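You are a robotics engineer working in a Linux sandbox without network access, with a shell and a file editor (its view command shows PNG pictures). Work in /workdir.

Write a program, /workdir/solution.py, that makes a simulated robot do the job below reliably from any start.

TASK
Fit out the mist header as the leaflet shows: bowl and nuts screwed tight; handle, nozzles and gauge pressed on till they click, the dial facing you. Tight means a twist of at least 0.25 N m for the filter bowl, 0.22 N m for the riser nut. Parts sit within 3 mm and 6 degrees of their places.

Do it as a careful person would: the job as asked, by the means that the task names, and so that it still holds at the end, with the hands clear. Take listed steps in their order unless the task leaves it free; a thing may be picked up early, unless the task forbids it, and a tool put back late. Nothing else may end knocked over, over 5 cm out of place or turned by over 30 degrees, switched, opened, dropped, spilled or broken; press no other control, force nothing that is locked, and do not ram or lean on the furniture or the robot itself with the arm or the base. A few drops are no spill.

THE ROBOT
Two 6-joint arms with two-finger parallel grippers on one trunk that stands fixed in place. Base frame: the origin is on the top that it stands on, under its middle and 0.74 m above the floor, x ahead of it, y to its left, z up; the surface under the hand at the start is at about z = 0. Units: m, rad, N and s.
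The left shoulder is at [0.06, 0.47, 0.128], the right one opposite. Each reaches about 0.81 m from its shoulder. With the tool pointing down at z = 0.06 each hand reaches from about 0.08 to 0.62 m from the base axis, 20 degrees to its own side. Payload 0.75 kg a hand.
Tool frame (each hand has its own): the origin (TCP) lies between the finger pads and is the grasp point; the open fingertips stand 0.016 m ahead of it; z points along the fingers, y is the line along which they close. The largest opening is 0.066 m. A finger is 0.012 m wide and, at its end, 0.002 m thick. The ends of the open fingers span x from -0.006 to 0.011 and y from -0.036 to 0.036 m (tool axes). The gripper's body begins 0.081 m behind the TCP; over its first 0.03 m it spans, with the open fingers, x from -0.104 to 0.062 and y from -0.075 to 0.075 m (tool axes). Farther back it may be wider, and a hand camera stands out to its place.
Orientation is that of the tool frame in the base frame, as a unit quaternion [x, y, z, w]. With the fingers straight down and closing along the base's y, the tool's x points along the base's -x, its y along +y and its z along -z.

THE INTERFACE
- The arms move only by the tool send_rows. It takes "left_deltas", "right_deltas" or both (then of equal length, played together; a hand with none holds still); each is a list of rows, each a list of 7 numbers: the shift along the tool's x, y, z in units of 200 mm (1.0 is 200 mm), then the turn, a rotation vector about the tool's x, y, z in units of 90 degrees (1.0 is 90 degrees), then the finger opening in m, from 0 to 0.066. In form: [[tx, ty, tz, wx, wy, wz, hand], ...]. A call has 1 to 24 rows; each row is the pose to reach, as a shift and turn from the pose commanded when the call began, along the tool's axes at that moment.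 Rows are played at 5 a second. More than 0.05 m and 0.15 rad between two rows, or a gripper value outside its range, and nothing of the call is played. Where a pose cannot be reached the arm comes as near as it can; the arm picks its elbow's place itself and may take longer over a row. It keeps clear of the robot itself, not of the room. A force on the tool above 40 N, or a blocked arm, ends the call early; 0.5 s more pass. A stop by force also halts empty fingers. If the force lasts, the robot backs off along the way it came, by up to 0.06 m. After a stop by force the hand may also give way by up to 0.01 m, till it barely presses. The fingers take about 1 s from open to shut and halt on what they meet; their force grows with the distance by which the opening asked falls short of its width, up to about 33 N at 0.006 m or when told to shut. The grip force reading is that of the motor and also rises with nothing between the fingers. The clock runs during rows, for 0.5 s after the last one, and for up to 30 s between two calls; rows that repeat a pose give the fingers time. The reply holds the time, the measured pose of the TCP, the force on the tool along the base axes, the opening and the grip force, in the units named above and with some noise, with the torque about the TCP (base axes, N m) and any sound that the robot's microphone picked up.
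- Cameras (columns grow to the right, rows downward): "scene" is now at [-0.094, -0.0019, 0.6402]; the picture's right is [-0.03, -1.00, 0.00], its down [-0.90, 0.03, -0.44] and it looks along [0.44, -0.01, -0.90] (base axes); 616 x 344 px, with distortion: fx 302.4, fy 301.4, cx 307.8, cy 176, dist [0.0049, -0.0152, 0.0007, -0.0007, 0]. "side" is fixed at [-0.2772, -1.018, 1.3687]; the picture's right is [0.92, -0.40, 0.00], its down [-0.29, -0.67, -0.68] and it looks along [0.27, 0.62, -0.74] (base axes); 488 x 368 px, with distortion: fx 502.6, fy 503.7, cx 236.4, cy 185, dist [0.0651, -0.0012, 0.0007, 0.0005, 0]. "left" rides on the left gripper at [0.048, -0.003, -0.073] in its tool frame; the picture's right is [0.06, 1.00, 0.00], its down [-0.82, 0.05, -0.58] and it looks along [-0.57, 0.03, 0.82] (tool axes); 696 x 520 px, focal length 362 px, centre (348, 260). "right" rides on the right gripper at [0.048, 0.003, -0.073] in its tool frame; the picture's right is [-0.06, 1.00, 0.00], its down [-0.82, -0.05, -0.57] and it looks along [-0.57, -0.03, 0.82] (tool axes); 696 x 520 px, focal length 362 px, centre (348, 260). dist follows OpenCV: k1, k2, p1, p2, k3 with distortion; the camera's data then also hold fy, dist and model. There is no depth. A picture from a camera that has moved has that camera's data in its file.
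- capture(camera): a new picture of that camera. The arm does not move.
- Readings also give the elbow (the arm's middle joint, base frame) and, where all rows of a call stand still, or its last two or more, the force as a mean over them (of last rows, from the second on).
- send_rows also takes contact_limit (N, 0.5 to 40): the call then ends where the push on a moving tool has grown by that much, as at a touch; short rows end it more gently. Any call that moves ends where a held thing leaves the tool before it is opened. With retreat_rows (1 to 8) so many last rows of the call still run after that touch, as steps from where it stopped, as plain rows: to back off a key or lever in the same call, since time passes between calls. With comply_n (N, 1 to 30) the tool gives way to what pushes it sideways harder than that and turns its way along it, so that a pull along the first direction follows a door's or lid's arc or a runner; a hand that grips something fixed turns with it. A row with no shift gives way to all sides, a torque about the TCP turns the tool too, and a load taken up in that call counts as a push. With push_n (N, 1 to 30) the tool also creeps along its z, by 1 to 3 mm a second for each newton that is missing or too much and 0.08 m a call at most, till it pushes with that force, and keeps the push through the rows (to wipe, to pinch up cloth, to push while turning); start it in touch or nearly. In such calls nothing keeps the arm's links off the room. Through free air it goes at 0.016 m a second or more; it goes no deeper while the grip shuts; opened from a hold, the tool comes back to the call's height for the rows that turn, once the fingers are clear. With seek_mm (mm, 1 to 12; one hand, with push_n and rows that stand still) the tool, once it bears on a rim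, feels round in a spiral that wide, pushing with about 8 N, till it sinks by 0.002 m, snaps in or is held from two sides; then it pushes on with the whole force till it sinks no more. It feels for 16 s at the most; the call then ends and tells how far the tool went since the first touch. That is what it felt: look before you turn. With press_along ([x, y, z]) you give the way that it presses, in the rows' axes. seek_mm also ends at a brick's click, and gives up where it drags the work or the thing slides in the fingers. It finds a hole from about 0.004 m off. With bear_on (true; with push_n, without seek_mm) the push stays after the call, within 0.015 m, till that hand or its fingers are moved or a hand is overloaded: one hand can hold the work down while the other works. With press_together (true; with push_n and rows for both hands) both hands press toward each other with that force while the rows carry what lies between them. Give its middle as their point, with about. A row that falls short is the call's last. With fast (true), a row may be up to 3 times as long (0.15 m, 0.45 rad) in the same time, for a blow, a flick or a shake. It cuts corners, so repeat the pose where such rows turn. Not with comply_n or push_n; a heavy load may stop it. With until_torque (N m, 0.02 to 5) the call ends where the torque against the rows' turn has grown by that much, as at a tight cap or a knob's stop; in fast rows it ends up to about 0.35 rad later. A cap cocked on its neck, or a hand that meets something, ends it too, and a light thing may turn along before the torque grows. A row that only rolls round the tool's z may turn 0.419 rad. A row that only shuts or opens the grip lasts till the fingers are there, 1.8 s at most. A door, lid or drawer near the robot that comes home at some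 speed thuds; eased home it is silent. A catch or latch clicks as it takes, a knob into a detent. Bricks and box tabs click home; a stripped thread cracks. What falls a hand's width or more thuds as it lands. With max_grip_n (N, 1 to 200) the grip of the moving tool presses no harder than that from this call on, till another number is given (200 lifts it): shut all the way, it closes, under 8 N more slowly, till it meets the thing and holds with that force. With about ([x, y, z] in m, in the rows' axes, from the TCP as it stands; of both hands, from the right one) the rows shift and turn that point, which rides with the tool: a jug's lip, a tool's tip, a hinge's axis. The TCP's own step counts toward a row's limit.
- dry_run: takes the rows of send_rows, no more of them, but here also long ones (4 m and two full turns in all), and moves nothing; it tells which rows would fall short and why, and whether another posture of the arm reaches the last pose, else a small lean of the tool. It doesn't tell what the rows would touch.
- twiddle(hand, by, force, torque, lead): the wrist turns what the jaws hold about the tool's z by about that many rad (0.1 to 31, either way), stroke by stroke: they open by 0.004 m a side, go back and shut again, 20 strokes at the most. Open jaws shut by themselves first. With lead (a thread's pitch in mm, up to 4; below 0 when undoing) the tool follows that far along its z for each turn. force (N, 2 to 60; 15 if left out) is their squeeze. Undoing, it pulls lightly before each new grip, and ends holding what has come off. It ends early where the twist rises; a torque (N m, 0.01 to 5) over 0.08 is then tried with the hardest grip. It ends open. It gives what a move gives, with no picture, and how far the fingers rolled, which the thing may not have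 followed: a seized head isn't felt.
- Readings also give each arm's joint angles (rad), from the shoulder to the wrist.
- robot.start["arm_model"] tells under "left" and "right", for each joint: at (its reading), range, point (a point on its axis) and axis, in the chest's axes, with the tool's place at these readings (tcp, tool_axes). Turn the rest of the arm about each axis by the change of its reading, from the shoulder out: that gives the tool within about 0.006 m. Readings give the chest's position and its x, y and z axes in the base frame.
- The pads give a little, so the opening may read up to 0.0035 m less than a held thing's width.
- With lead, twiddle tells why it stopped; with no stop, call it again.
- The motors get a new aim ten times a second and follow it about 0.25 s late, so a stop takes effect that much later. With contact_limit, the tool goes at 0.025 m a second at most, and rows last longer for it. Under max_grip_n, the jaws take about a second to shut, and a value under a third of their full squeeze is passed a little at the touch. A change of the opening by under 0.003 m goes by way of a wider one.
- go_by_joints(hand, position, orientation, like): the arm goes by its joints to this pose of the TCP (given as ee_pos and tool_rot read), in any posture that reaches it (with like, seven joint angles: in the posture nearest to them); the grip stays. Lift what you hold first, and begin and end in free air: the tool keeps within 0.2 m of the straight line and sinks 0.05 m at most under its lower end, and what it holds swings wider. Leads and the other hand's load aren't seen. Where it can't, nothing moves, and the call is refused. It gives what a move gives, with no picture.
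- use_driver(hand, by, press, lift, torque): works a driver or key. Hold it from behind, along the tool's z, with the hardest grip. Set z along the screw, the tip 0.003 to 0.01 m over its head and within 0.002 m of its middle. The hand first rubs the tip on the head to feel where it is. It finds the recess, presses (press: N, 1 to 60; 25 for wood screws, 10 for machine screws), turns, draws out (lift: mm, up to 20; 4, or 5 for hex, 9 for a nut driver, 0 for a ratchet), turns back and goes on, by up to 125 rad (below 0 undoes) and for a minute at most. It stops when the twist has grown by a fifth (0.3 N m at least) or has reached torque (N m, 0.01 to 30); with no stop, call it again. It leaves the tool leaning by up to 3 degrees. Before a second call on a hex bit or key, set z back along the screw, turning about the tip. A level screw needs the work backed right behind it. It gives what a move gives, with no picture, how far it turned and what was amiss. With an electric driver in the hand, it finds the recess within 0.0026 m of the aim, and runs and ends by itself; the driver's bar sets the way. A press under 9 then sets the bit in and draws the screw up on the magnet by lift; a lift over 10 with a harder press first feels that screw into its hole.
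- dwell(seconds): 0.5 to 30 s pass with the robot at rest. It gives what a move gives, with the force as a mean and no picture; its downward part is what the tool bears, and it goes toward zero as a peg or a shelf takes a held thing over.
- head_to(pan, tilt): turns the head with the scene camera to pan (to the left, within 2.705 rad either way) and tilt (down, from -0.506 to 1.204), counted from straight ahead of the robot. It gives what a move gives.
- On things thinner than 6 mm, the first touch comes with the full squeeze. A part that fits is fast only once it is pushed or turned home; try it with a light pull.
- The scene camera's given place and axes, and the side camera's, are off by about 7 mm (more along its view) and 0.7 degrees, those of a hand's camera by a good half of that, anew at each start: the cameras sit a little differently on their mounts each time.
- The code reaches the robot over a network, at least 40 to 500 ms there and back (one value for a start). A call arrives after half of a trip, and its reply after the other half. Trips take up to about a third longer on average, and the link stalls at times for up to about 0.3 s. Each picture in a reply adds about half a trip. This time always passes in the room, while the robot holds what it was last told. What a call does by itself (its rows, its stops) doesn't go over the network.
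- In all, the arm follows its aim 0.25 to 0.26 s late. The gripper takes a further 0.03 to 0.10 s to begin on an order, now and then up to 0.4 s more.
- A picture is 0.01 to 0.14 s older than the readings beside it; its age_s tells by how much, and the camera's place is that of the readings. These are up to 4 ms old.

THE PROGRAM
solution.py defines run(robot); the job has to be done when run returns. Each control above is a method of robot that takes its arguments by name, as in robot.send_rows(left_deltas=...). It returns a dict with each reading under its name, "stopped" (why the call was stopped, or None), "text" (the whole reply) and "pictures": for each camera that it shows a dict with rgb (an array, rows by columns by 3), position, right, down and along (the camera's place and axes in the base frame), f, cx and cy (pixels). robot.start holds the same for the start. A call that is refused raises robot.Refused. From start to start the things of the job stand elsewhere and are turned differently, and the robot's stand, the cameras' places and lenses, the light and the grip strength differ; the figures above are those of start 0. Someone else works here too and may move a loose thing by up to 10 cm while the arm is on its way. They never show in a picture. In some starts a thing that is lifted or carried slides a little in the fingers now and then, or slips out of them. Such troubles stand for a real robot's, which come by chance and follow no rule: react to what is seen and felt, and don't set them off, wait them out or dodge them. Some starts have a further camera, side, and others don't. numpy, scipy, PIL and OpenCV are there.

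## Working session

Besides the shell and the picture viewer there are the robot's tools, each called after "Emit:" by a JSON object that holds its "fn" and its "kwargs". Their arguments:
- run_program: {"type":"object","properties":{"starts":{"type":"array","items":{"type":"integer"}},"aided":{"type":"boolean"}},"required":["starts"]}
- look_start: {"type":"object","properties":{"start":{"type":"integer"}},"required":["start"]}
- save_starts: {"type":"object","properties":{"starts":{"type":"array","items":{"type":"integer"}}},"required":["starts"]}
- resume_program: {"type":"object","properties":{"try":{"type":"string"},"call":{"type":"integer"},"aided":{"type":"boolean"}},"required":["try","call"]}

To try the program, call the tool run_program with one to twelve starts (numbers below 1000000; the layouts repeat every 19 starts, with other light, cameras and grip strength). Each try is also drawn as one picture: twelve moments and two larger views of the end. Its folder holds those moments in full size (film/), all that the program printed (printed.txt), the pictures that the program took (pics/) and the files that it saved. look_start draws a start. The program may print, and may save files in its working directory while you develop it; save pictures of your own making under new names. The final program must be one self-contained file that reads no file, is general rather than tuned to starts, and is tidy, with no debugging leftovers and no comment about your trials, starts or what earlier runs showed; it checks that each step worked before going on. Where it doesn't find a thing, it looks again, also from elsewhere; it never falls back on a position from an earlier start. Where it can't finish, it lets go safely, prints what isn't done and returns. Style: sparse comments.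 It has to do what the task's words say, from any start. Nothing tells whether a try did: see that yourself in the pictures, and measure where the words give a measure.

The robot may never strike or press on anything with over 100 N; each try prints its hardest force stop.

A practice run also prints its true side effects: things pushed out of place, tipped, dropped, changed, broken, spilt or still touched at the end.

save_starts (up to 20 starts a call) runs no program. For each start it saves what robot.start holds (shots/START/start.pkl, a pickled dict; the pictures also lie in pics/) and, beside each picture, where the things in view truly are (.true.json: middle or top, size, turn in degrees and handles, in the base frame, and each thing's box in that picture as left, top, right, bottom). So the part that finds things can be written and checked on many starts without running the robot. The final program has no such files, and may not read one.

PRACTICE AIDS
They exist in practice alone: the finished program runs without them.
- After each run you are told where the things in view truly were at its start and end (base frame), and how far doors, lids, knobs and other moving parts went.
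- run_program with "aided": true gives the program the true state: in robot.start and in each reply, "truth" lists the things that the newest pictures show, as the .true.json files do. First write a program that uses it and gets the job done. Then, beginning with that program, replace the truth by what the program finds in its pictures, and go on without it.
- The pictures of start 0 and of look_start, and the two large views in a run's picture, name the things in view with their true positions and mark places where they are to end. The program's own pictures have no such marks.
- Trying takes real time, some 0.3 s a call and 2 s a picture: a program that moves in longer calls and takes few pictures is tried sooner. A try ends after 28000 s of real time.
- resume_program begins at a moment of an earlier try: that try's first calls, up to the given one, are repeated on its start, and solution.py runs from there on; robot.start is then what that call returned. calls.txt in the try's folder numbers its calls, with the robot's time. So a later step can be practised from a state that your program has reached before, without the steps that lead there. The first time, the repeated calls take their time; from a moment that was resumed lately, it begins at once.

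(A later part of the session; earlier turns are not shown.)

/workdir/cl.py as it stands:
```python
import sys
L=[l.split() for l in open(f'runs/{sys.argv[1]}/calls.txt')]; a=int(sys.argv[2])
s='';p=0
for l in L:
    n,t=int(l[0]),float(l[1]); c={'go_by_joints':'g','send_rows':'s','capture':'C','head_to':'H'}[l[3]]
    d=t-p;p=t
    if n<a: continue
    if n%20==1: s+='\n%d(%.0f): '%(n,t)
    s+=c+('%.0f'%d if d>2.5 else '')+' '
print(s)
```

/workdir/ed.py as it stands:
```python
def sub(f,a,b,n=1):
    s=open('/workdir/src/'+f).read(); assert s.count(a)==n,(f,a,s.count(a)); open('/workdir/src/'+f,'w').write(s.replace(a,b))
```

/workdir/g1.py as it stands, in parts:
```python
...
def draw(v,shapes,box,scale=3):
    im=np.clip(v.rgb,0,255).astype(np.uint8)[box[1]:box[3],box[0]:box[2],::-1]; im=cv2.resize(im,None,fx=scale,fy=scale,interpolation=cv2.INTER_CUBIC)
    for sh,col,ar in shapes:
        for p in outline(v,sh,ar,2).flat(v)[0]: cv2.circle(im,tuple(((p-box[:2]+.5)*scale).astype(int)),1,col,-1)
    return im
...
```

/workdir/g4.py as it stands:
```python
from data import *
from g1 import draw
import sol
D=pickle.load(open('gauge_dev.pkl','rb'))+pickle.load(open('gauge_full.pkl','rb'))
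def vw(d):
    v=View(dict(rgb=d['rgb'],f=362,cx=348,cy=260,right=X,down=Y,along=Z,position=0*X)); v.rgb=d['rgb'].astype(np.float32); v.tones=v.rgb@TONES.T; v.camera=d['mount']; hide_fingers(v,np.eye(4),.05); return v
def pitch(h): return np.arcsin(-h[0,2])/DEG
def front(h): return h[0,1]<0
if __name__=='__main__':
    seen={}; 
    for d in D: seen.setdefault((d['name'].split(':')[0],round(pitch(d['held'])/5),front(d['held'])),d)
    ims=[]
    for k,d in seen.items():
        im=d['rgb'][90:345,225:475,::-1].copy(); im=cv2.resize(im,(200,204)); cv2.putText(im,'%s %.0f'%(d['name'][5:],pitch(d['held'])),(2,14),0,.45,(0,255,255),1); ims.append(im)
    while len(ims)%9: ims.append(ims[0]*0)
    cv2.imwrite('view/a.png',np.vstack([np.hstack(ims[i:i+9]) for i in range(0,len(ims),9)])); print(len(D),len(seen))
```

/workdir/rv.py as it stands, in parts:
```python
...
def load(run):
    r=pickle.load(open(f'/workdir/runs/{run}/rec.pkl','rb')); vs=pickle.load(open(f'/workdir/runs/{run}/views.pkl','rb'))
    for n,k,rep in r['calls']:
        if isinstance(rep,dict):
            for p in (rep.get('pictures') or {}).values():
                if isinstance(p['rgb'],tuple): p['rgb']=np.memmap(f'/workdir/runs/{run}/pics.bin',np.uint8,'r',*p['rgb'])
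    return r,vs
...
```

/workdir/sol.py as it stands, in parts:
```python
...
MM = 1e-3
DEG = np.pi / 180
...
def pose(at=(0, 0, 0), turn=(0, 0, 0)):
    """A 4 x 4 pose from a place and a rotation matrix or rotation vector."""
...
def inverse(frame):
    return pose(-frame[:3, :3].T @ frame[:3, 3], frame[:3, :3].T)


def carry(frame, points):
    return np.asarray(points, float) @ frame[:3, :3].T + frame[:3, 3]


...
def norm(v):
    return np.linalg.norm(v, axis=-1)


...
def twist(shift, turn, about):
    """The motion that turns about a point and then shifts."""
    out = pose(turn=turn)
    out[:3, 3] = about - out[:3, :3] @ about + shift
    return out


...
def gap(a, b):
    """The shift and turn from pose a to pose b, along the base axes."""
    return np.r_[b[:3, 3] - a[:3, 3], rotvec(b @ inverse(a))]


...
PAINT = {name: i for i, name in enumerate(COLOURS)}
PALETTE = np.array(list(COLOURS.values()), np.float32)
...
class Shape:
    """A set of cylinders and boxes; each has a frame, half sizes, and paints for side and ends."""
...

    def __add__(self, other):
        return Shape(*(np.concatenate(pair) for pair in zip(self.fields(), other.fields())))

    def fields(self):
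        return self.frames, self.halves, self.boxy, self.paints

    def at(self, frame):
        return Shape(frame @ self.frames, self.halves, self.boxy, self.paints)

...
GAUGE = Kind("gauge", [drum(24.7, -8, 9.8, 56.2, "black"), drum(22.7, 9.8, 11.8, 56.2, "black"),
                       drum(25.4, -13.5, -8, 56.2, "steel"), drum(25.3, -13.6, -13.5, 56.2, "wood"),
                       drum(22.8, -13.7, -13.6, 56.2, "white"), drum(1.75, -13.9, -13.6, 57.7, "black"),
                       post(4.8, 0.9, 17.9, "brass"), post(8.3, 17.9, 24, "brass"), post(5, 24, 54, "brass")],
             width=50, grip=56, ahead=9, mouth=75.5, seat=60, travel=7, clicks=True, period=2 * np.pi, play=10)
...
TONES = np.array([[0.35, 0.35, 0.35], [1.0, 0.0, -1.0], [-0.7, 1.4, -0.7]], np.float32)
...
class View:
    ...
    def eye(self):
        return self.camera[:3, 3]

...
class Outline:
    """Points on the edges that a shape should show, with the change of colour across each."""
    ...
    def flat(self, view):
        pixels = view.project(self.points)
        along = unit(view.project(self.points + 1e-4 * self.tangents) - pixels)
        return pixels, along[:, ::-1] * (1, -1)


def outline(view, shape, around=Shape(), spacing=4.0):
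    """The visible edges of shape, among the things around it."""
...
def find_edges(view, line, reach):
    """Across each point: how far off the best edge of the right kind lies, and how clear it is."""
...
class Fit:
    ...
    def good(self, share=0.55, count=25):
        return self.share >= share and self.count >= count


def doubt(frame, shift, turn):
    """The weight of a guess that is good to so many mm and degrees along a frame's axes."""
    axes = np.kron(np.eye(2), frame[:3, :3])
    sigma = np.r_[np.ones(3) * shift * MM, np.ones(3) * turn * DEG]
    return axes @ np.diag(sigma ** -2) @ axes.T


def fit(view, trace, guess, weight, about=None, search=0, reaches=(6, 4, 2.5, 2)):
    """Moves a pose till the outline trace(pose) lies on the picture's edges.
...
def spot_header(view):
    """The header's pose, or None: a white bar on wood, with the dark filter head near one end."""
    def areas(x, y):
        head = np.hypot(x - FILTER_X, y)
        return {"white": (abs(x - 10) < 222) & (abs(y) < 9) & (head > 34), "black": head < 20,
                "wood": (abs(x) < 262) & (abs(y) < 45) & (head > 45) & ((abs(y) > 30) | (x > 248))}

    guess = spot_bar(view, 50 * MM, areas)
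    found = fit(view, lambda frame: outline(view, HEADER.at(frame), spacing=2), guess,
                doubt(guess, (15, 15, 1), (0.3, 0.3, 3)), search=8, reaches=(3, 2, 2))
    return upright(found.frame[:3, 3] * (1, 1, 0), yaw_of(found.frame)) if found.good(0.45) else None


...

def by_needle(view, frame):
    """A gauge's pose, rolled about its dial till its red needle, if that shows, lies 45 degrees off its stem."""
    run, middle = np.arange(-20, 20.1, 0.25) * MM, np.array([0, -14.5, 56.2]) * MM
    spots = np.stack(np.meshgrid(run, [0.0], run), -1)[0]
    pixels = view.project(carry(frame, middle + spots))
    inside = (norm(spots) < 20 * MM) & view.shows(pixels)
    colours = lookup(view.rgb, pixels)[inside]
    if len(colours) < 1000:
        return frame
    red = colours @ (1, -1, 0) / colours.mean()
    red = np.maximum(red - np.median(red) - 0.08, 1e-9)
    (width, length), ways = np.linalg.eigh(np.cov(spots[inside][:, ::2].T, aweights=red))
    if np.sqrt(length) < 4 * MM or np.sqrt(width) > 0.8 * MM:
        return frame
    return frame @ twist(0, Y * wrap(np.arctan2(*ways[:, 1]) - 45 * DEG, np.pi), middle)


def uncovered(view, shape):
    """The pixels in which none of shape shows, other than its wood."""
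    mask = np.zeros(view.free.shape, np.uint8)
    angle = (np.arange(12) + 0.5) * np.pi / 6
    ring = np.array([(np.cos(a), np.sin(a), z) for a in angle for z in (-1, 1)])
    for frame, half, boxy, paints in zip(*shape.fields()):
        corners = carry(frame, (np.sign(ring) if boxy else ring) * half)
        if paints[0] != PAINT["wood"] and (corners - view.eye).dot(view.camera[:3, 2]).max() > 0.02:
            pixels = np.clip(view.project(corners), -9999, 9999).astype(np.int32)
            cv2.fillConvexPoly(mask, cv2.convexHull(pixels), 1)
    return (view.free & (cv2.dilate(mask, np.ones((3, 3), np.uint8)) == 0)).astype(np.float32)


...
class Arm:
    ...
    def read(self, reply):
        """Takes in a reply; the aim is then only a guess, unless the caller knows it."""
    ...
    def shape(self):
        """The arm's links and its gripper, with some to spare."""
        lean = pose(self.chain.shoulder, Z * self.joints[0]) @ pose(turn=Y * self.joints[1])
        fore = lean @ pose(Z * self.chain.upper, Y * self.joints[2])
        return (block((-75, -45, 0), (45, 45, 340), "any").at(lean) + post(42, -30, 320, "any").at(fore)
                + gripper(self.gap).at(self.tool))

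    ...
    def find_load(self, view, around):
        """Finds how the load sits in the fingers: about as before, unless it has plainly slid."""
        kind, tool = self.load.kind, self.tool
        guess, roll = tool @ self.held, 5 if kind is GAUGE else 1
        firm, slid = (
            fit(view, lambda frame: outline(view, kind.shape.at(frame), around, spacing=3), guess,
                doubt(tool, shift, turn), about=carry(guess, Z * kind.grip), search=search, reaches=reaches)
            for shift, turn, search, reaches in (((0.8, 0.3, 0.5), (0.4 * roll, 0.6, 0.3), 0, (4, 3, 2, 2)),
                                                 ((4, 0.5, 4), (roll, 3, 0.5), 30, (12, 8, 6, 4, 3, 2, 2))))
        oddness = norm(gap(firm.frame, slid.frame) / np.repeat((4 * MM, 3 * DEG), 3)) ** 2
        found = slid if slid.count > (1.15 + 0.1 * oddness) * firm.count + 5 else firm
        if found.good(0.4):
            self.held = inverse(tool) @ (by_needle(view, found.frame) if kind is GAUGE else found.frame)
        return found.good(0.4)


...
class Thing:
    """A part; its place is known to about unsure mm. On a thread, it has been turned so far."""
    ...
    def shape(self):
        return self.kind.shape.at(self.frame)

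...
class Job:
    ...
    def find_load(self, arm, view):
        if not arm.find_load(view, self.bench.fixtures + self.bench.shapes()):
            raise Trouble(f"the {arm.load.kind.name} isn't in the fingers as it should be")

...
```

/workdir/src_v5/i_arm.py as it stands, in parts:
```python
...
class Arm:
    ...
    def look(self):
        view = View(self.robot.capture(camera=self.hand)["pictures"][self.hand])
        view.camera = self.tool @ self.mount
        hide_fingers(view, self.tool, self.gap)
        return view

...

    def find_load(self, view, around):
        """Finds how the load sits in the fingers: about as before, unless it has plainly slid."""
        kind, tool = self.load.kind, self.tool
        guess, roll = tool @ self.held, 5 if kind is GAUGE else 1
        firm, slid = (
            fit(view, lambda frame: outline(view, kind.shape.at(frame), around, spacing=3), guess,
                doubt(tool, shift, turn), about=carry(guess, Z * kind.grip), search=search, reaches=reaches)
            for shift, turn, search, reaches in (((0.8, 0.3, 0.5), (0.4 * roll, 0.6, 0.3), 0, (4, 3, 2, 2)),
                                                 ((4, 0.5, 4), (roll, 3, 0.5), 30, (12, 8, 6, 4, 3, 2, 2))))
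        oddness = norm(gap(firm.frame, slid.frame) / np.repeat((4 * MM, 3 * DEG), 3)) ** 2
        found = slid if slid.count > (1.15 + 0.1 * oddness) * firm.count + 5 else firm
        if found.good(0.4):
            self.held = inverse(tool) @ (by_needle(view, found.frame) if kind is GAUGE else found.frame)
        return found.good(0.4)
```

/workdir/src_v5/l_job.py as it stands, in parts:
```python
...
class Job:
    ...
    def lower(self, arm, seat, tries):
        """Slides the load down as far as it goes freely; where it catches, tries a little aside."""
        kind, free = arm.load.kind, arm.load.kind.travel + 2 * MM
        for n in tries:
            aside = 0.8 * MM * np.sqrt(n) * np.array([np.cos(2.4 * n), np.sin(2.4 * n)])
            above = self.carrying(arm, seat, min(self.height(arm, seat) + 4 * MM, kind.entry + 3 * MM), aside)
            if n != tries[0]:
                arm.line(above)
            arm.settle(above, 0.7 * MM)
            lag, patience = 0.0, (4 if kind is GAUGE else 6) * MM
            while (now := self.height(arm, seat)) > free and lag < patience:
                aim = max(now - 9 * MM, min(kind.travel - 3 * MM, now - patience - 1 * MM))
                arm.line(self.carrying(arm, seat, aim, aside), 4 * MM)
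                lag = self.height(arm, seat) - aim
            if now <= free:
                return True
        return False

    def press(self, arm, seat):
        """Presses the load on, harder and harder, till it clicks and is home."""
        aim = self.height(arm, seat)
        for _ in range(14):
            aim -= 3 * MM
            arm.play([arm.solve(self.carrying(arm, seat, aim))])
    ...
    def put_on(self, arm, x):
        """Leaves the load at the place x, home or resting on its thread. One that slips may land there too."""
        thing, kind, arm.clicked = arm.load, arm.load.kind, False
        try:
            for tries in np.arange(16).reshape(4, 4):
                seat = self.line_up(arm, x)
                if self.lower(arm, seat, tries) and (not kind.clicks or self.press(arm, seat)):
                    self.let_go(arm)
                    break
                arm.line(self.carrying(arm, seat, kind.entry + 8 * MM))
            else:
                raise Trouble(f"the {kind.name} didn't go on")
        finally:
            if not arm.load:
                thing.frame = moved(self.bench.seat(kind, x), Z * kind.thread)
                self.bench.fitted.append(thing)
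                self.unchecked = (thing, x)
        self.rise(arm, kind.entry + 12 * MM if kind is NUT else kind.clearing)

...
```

View /workdir/view/a.png

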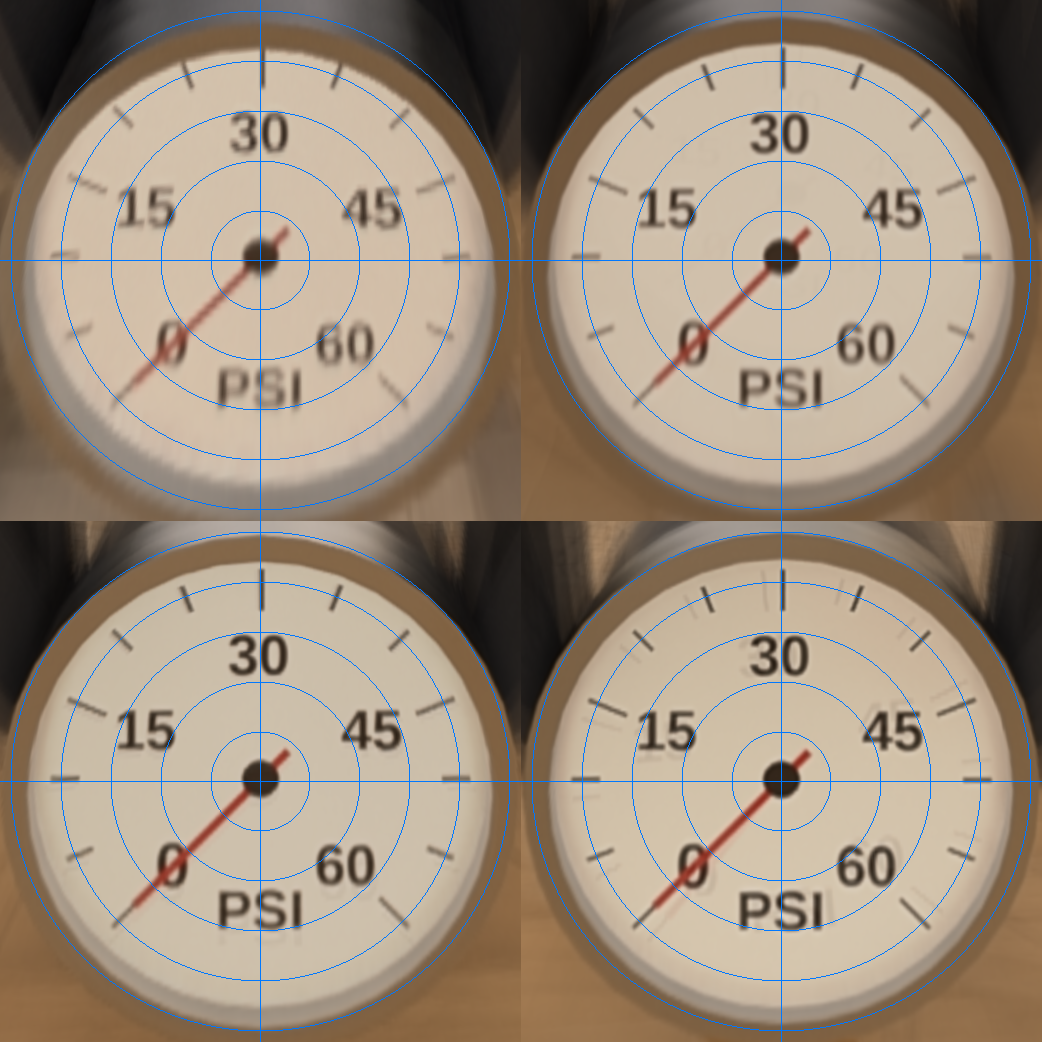

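```bash
cd /workdir && cp sol.py sol_old.py && python3 - <<'E'
from ed import sub
s=open('src/h_find.py').read()
i,j=s.index('def by_needle'),s.index('def uncovered')
s=s[:i]+'''def dial_marks():
    """The edges of the ticks, the needle and the hub on the gauge's dial, which lies sunk behind its rim."""
    lines, middle = [], np.array([0, -12.4, 56.2])
    for n in range(-6, 7):
        way = np.array([np.sin(n * np.pi / 8), 0, np.cos(n * np.pi / 8)])
        radii = np.arange(3 if n == -6 else 18.7 if n % 3 else 17.4, 20.7, 0.45)
        for side in (1, -1):
            lines += [(middle + r * way + 0.4 * side * np.cross(Y, way), side * way) for r in radii]
        lines += [(middle + (radii[0] - 0.4) * way, np.cross(Y, way))] * 3 * (n > -6)
    for angle in np.linspace(0, 2 * np.pi, 30, endpoint=False):
        way = np.array([np.sin(angle), 0, np.cos(angle)])
        lines.append((middle + 1.8 * way, -np.cross(Y, way)))
    points, tangents = map(np.array, zip(*lines))
    change = 0.6 * (PALETTE[PAINT["white"]] - PALETTE[PAINT["black"]]) @ TONES.T
    return Outline(points * MM, tangents, np.tile(change, (len(points), 1)))


DIAL = dial_marks()


def close_outline(view, kind, around, frame):
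    """The edges of a part that is seen from close by."""
    line = outline(view, kind.shape.at(frame), around, spacing=3)
    return line + DIAL.at(frame) if kind is GAUGE and carry(inverse(frame), view.eye)[1] < -30 * MM else line


'''+s[j:]
open('src/h_find.py','w').write(s)
sub('d_view.py','''    def at(self, frame):
        return Outline(''','''    def __add__(self, other):
        return Outline(*(np.vstack(pair) for pair in zip(vars(self).values(), vars(other).values())))

    def at(self, frame):
        return Outline(''')
sub('i_arm.py','fit(view, lambda frame: outline(view, kind.shape.at(frame), around, spacing=3), guess,','fit(view, partial(close_outline, view, kind, around), guess,')
sub('i_arm.py','(by_needle(view, found.frame) if kind is GAUGE else found.frame)','found.frame')
E
python3 build.py; cat > g6.py <<'E'
from g4 import *
d=[d for d in D if d['name']=='start122:821'or d['name'].startswith('start122:821')][0]; v=vw(d)
l=DIAL.at(d['held']); off,clear=find_edges(v,l,3); print(len(l),clear.mean(),np.abs(off).mean())
for a,b in((0,80),(80,92),(92,95),(-30,None)): print(off[a:b].round(1)[:24],clear[a:b].round(1)[:24])
px,n=l.flat(v); im=cv2.resize(d['rgb'][130:300,240:460,::-1],None,fx=6,fy=6,interpolation=cv2.INTER_CUBIC)
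for p,q in zip(px,n):
    p=(p-(240,130)+.5)*6; cv2.line(im,tuple(p.astype(int)),tuple((p+q*8).astype(int)),(0,255,0)); cv2.circle(im,tuple(p.astype(int)),2,(255,0,0),-1)
cv2.imwrite('view/a.png',im)
E
python3 g6.py
```

```text
290 0.5641801312965377 2.3179504102894812
[ 2.3  2.2  2.2  2.2  2.2  2.2  2.1  2.2  2.1  2.1  2.   2.   2.   2.   2.1  2.1  2.2 -3.5 -3.5 -2.5 -2.2 -2.3 -2.1 -1.8] [0.4 0.5 0.5 0.5 0.5 0.5 0.5 0.5 0.5 0.5 0.5 0.5 0.5 0.5 0.5 0.4 0.3 0.  0.  0.  0.9 0.9 0.9 0.5]
[1.5 1.7 1.7 1.6 1.5 2.4 2.4 2.3 2.1 2.2 1.8 1.8] [0.8 0.8 0.9 1.  1.  0.9 0.8 0.8 0.9 0.9 0.5 0.5]
[1.8 1.2 1.2] [0.5 0.9 0.9]
[ 3.2 -3.2 -3.2 -3.5 -3.5 -2.7 -3.5 -3.5 -3.5 -3.5 -3.3 -3.3 -3.3  3.2  3.2  3.2  3.2 -3.4 -3.5 -3.5 -2.8 -3.3 -3.5 -3.4] [0. 0. 0. 0. 0. 0. 0. 0. 0. 0. 0. 0. 0. 0. 0. 0. 0. 0. 0. 0. 0. 0. 0. 0.]
```

View /workdir/view/a.png

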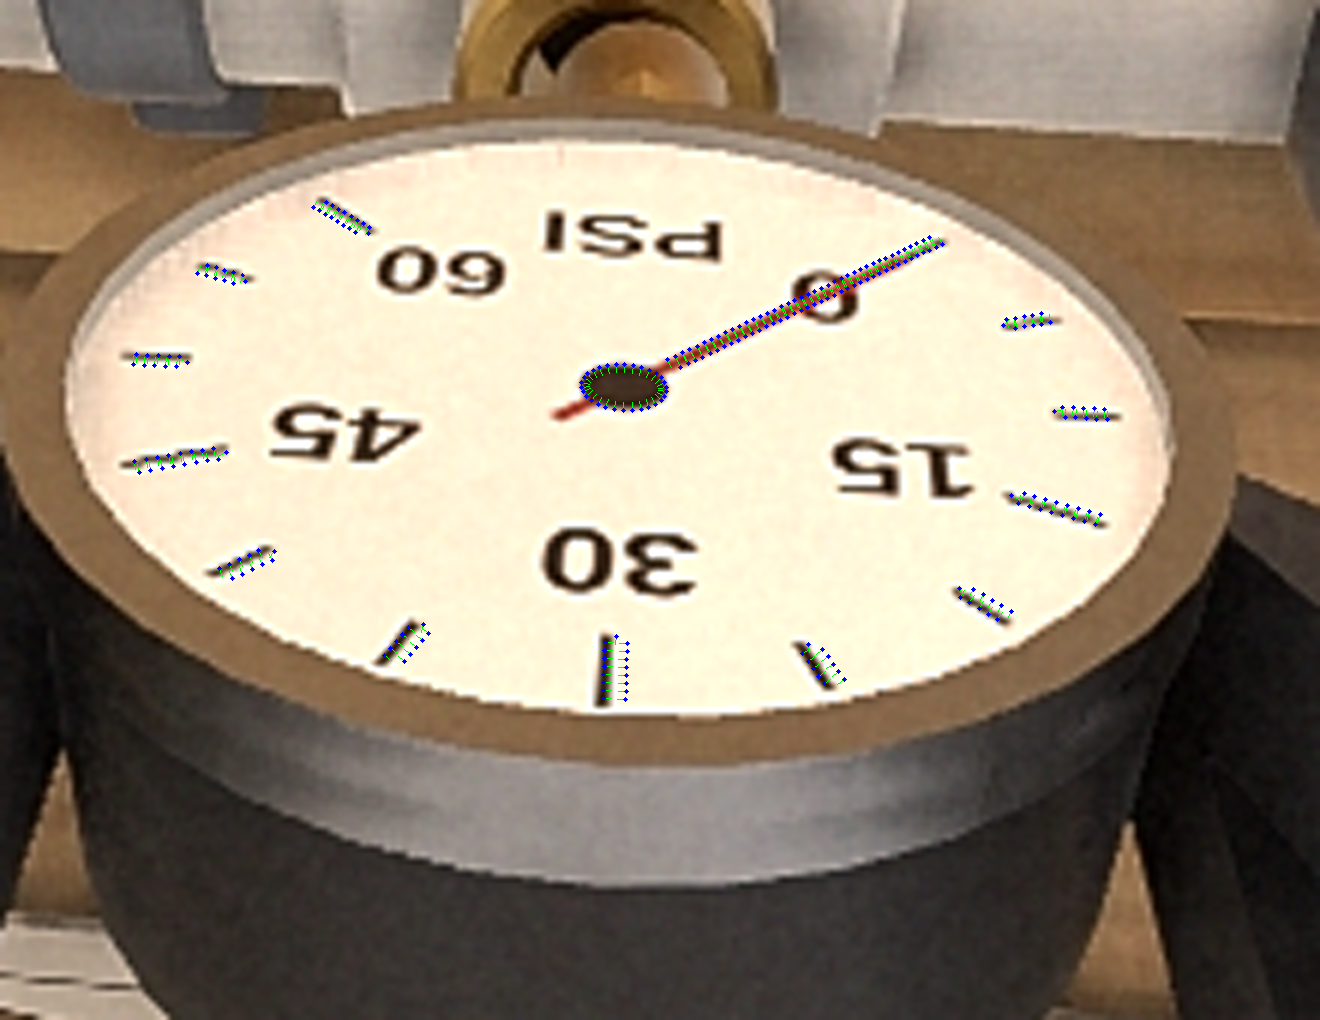

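```bash
cd /workdir && python3 - <<'E'
from ed import sub
sub('h_find.py','(PALETTE[PAINT["white"]] - PALETTE[PAINT["black"]])','(PALETTE[PAINT["black"]] - PALETTE[PAINT["white"]])')
E
python3 build.py; cat > g7.py <<'E'
from g4 import *
import sys,importlib
M=importlib.import_module(sys.argv[1]); step=int(sys.argv[2]); big=len(sys.argv)>3
fits=[]; f0=M.fit
def ff(*a,**k): r=f0(*a,**k); fits.append(r); return r
M.fit=ff
class A(M.Arm):
    def __init__(s): pass
    tool=np.eye(4)
rg=np.random.default_rng(0); res=[]
for d in D[::step]:
    v=vw(d); a=A(); a.load=M.Thing(M.GAUGE,None); feet=[]; oks=[]; sh=[]; hs=[]
    for i in range(7):
        s=rg.normal(0,1,6)*(1.3,.2,1.8,3*DEG,2*DEG,.4*DEG)*(i>0)
        if big and i: s[4]=rg.uniform(-35,35)*DEG
        a.held=twist(s[:3]*MM,s[3:],carry(d['held'],Z*.056))@d['held']; fits.clear()
        oks.append(a.find_load(v,M.Shape())); sh.append(max(f.share for f in fits))
        if not big: a.find_load(v,M.Shape())
        feet.append(a.held[:3,3]/MM); hs.append(a.held)
    feet=np.array(feet); med=np.median(feet,0); e=norm((feet-med)@d['held'][:3,:2]); res.append((e,np.array(oks),np.array(sh),med-d['held'][:3,3]/MM))
    if e.max()>.7 or not all(oks): print(d['name'],'front' if front(d['held']) else 'REAR','%.0f'%pitch(d['held']),e.round(1),np.round(sh,2),(med-d['held'][:3,3]/MM).round(1))
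e=np.concatenate([r[0] for r in res]); print(sys.argv[1],'n',len(e),'>0.7: %.3f >1.5: %.3f'%((e>.7).mean(),(e>1.5).mean()),'fail',1-np.concatenate([r[1] for r in res]).mean(),'share pct',np.percentile([r[2][0] for r in res],(0,5,50)),'bias',np.median([r[3] for r in res],0),np.std([r[3] for r in res],0))
E
export OMP_NUM_THREADS=1 OPENBLAS_NUM_THREADS=1; (time python3 g7.py sol_old 2 > a.txt) 2>&1 | grep real & python3 g7.py sol 2 > b.txt; wait; cat a.txt b.txt
```

```text
real	3m28.739s
start76:725 REAR 7 [0.3 2.7 0.3 0.1 5.2 0.1 4.2] [0.6  0.59 0.56 0.58 0.6  0.55 0.57] [-0.4 -0.1 -0.4]
start85:992 front 21 [0.  0.  7.3 0.  0.1 0.  0. ] [0.85 0.85 0.37 0.84 0.84 0.84 0.84] [-0.  -0.2  0. ]
start85:997 front 21 [0.  0.1 0.  0.1 0.3 2.  0.3] [0.83 0.83 0.83 0.83 0.9  0.89 0.9 ] [0.  0.1 0. ]
start89:804 REAR 12 [0.  0.4 0.1 0.1 0.1 1.5 0. ] [0.48 0.49 0.48 0.49 0.49 0.49 0.48] [-0.1 -0.   0.3]
start89:830 front 7 [0.  1.3 6.1 0.  0.  0.  4.8] [0.89 0.89 0.86 0.88 0.89 0.88 0.88] [-0.3  0.7  0.1]
start84:780 front 20 [0.  5.1 0.  3.2 0.  0.  0. ] [0.54 0.45 0.54 0.44 0.54 0.54 0.54] [ 0.   0.1 -0. ]
start85:770 front 21 [0.  0.  0.  0.1 0.  0.1 2.1] [0.83 0.83 0.84 0.84 0.83 0.83 0.84] [-0.  -0.3  0. ]
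start87:866 front 7 [0.  0.  2.  3.5 0.  3.5 0. ] [0.88 0.88 0.88 0.84 0.88 0.85 0.88] [-0.3  1.2  0.1]
start88:857 front 8 [0.  0.1 0.1 4.7 4.3 1.7 4.7] [0.82 0.84 0.82 0.82 0.81 0.83 0.82] [-0.2 -0.6  0. ]
start91:774 front 7 [1.2 3.5 1.4 1.3 0.  0.1 1.2] [0.9  0.9  0.88 0.88 0.88 0.88 0.91] [-0.5  2.2  0.1]
start107:776_ front 8 [0.  0.  0.  0.  2.6 0.  0. ] [0.9  0.87 0.85 0.88 0.89 0.89 0.9 ] [ 0.1  1.1 -0. ]
start109:941 front 21 [0.  2.1 0.  0.  0.  0.  0. ] [0.9 0.9 0.9 0.9 0.9 0.9 0.9] [-0.  -0.1 -0. ]
start110:778 front 8 [0.2 3.7 0.2 0.2 0.1 0.1 2.3] [0.93 0.92 0.94 0.94 0.94 0.93 0.92] [-0.1  0.1 -0. ]
start114:789 REAR 9 [0.  0.  0.  0.2 0.1 0.  3.2] [0.68 0.68 0.69 0.69 0.68 0.67 0.69] [ 0. -0.  0.]
start118:803 front 14 [0.  1.5 0.  0.1 5.4 0.  5.4] [0.84 0.83 0.85 0.84 0.81 0.84 0.82] [-0. -0.  0.]
start119:766_ front 14 [0.  0.  5.  0.  0.  1.1 0. ] [0.87 0.86 0.84 0.87 0.86 0.84 0.87] [-0.  0.  0.]
start120:791 front 7 [0.  2.5 2.  2.5 0.1 0.  1.8] [0.92 0.92 0.91 0.92 0.92 0.92 0.91] [ 0.  0. -0.]
start121:765 front 14 [0.  2.3 2.3 0.  0.  0.  0. ] [0.86 0.82 0.86 0.86 0.86 0.85 0.86] [-0.   0.1  0. ]
start122:819 front 7 [0.  4.1 0.1 0.  1.7 2.  0. ] [0.92 0.91 0.92 0.93 0.91 0.91 0.91] [-0.  0. -0.]
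start122:837 front 28 [0.  0.  0.  0.2 0.  0.  5.4] [0.73 0.73 0.73 0.74 0.73 0.7  0.47] [-0.  0. -0.]
start124:835 front 13 [2.1 0.7 2.3 2.4 2.4 0.7 2.3] [0.84 0.81 0.81 0.82 0.83 0.82 0.83] [ 1.8  0.  -1.2]
start125:891 front 7 [0.1 5.  2.7 5.  0.1 6.7 1.2] [0.88 0.85 0.85 0.84 0.89 0.85 0.89] [-0.1 -0.1 -0.1]
start128:914 front 21 [0.  0.  2.1 0.  0.  2.1 0. ] [0.84 0.84 0.84 0.86 0.85 0.85 0.84] [-0. -0.  0.]
sol_old n 406 >0.7: 0.140 >1.5: 0.118 fail 0.0049261083743842304 share pct [0.48 0.65 0.86] bias [-0.01 -0.01  0.  ] [0.26 0.76 0.17]
start76:725 REAR 7 [0.3 2.7 0.3 0.1 5.2 0.1 4.2] [0.6  0.59 0.56 0.58 0.6  0.55 0.57] [-0.4 -0.1 -0.4]
start89:804 REAR 12 [0.  0.4 0.1 0.1 0.1 1.5 0. ] [0.48 0.49 0.48 0.49 0.49 0.49 0.48] [-0.1 -0.   0.3]
start108:903 front 7 [0.  0.  6.9 0.  0.  0.  0. ] [0.9  0.89 0.9  0.89 0.89 0.9  0.89] [-0.1  0.6  0. ]
start110:778 front 8 [5.8 0.  0.  6.7 5.  0.  0. ] [0.6  0.61 0.6  0.6  0.6  0.61 0.61] [-0.1 -5.   0.1]
start111:823 front 0 [0.  0.  0.  0.  0.  5.8 0. ] [0.95 0.95 0.95 0.95 0.95 0.4  0.95] [ 0.1  0.3 -0. ]
start114:789 REAR 9 [0.  0.  0.  0.2 0.1 0.  3.2] [0.68 0.68 0.69 0.69 0.68 0.67 0.69] [ 0. -0.  0.]
sol n 406 >0.7: 0.025 >1.5: 0.022 fail 0.0024630541871921707 share pct [0.48 0.67 0.89] bias [ 0.01 -0.09  0.01] [0.28 1.13 0.17]
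```

```bash
cd /workdir && python3 - <<'E'
from ed import sub
s=open('src/i_arm.py').read()
i=s.index('    def find_load(')
s=s[:i]+'''    def find_load(self, view, around):
        """Finds how the load sits in the fingers: about as before, unless it has plainly slid or swivelled."""
        kind, tool = self.load.kind, self.tool
        guess, roll = tool @ self.held, 5 if kind is GAUGE else 1
        trace, grip = partial(close_outline, view, kind, around), carry(guess, Z * kind.grip)

        def widely(frame):
            return fit(view, trace, frame, doubt(tool, (4, 0.5, 4), (roll, 3, 0.5)), grip, 30, (12, 8, 6, 4, 3, 2, 2))

        firm = fit(view, trace, guess, doubt(tool, (0.8, 0.3, 0.5), (0.4 * roll, 0.6, 0.3)), grip, 0, (4, 3, 2, 2))
        slid = widely(guess)
        oddness = norm(gap(firm.frame, slid.frame) / np.repeat((4 * MM, 3 * DEG), 3)) ** 2
        found = slid if slid.count > (1.15 + 0.1 * oddness) * firm.count + 5 else firm
        if kind is GAUGE and not found.good(0.8):
            turns = [pose(turn=tool[:3, 1] * a * DEG) @ pose(turn=guess[:3, 1] * b * DEG)
                     for a in range(-40, 41, 8) for b in (-7, 0, 7)]
            other = max((widely(twist(0, turn[:3, :3], grip) @ guess) for turn in turns), key=lambda f: f.share)
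            found = other if other.good(max(found.share + 0.12, 0.5), 100) else found
        if found.good(0.4):
            self.held = inverse(tool) @ found.frame
        return found.good(0.4)


'''
open('src/i_arm.py','w').write(s)
sub('l_job.py','''            if now <= free:
                return True
        return False
''','''            if now <= free:
                return kind is not GAUGE or self.entered(arm, seat)
        return False

    def entered(self, arm, seat):
        """Whether the load's foot is still over its seat, and hasn't caught and swung aside."""
        self.find_load(arm, arm.look())
        return norm(gap(arm.tool @ arm.held, seat)[:2]) < 5 * MM
''')
sub('l_job.py','for tries in np.arange(16).reshape(4, 4):','for tries in np.arange(8).reshape(8, 1) if kind is GAUGE else np.arange(16).reshape(4, 4):')
E
python3 build.py; export OMP_NUM_THREADS=1 OPENBLAS_NUM_THREADS=1; python3 g7.py sol 3 > a.txt & timeout 400 python3 -u g7.py sol 9 big > b.txt; wait; cat a.txt b.txt
```

```text
start76:729 REAR 7 [0.4 2.2 2.3 4.1 1.6 4.8 0.8] [0.68 0.69 0.68 0.67 0.68 0.67 0.68] [ 0.5 -0.6  1. ]
start80:746 front 14 [0.  5.6 0.  0.  0.  0.  0. ] [0.6 0.6 0.6 0.6 0.6 0.6 0.6] [-0.1 -0.3  0. ]
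start114:785 REAR 9 [0.  7.5 0.7 0.1 1.5 2.1 1.1] [0.64 0.64 0.63 0.64 0.63 0.64 0.63] [-0.1 -0.1 -0.2]
sol n 273 >0.7: 0.040 >1.5: 0.029 fail 0.0 share pct [0.6  0.68 0.89] bias [ 0.03 -0.12  0.  ] [0.33 1.12 0.24]
start76:729 REAR 7 [0.8 2.6 1.4 1.3 1.6 4.6 3.4] [0.68 0.68 0.68 0.68 0.69 0.68 0.69] [ 0.9 -0.2  1.2]
sol n 91 >0.7: 0.077 >1.5: 0.044 fail 0.0 share pct [0.68 0.79 0.89] bias [ 0.07 -0.21 -0.  ] [0.55 1.03 0.45]
```

```bash
cd /workdir && python3 cl.py 025_start114 701; grep -A14 "MOVE gauge" runs/020_start76/log.txt | cut -c1-170; grep -A8 "MOVE gauge" runs/020_start89/log.txt | cut -c1-170 | head -12; cat > g8.py <<'E'
from g4 import *
ims=[]
for d in D:
    if not front(d['held']):
        v=vw(d); im=draw(v,[(GAUGE.shape.at(d['held']),(0,255,0),Shape())],np.array([220,85,480,355]),2); im=(255*(im/255.)**.6).astype(np.uint8)
        cv2.putText(im,'%s %.1f'%(d['name'][5:],pitch(d['held'])),(2,20),0,.7,(0,255,255),2); ims.append(im)
while len(ims)%3: ims.append(ims[0]*0)
cv2.imwrite('view/a.png',np.vstack([np.hstack(ims[i:i+3]) for i in range(0,len(ims),3)]))
E
python3 g8.py
```

```text
701(1271): s C g g s s s s s s s s C s12 s g C s3 g C 
721(1303): g s g g s s C s8 s g C s C s s s s s s s 
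741(1331): s s s C s7 s3 g 
[713 1466] === MOVE gauge left x -25 from [ 74.9 -91.8   0. ] to False tilt 7 yaw 90
[720 1483] check gauge True kept 0.76/160 [-0.3  0.6  0.9  0.   0.  -0.3] [ 74.1 -90.    1.7]
[721 1485]   settle [-1.4 -0.7  2.8] > [-0.5  0.6 -1.8] 1 elbow 0.71
[725 1490] load True 0.59/165 0.58/165 [ 0.3 -0.6 -0.6  0.5  0.1  0.1] gap 48.9 TRUE [ 64. -94.] z28 tilt0 yaw-2.0 is [ 73.7 -88.2  29.6]
[729 1503] self True 0.80/292 [ 0.1  0.2 -0.1  0.1 -0.1  0. ]
[729 1503] load True 0.65/177 0.66/179 [ 0.   0.3 -0.1 -0.3 -0.1  0.1] gap 48.9 TRUE [340. 125.] z85 tilt0 yaw-90.0 is [350.3 130.4  86.7]
[731 1506] self True 0.82/308 [-0.3 -0.2  0.  -0.  -0.2  0.1]
[731 1506] load True 0.67/186 0.69/190 [ 0.   0.3  0.  -0.3  0.   0.1] gap 48.9 TRUE [339. 125.] z79 tilt0 yaw-90.0 is [349.4 130.4  80.4]
[732 1508]   settle [0.  0.3 1.9] > [-0.1  0.  -1.3] 1 elbow 1.18
[733 1510]   down [ 0.3  0.2 -0.9] foot 67.4 [ 0.4 -1.   1.4]
[734 1511]   press foot 62.6 [ 2.5 -2.2  2.3]
[735 1512]   < send_rows {} None ['heard: snap']
[735 1512]   press foot 61.1 [ 3.5 -3.   3.3]
[736 1513]   press foot 61.3 [ 3.1 -1.6 10.9]
[737 1514]   press foot 61.1 [ 2.5 -0.3 14.8]
[790 1384] === MOVE gauge left x None from [347.5 266.6  -0.1] to [228. 296.   0.] tilt 12 yaw -129
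[798 1415] check gauge True kept 0.68/147 [-0.2  0.3  0.2  0.   0.   0.2] [347.6 268.2   0.5]
[799 1416]   settle [-2.3  0.5  1.4] > [-0.1  0.6 -0.5] 1 elbow 2.26
[801 1419]   settle [ 0.2  1.4 -0.7] > [-0.1  0.4 -0.6] 1 elbow 2.26
[804 1422] load True 0.53/148 0.53/147 [-0.  -0.7  0.6  1.4  0.2  0.1] gap 48.6 TRUE [332. 271.] z28 tilt0 yaw134.0 is [346.9 268.2  27.7]
[809 1441] load True 0.63/203 0.63/204 [-0.1 -0.2  0.1  0.3 -0.2  0.2] gap 48.6 TRUE [215. 301.] z14 tilt1 yaw-59.0 is [228.8 295.6  14.9]
[811 1444]   down [ 1.3 -0.3  2.9] foot -0.1 [ 3.1 -1.  17.1]
[815 1448] === MOVE gauge left x -25 from [230.2 295.5  -0. ] to False tilt 7 yaw -149
[822 1462] check gauge True kept 0.90/264 [ 0.4  0.2 -0.2  0.   0.   0. ] [230.4 296.3  -0.6]
[823 1463]   settle [-0.  -0.3  4. ] > [-0.3  0.2 -0.9] 1 elbow 2.16
[827 1468] load True 0.88/236 0.88/236 [-0.3  0.4  0.1 -0.4  0.   0.1] gap 49.0 TRUE [216. 299.] z30 tilt0 yaw-60.0 is [229.3 295.6  29.3]
[830 1472] self True 0.78/270 [-0.2 -0.3  0.  -0.  -0.  -0.1]
```

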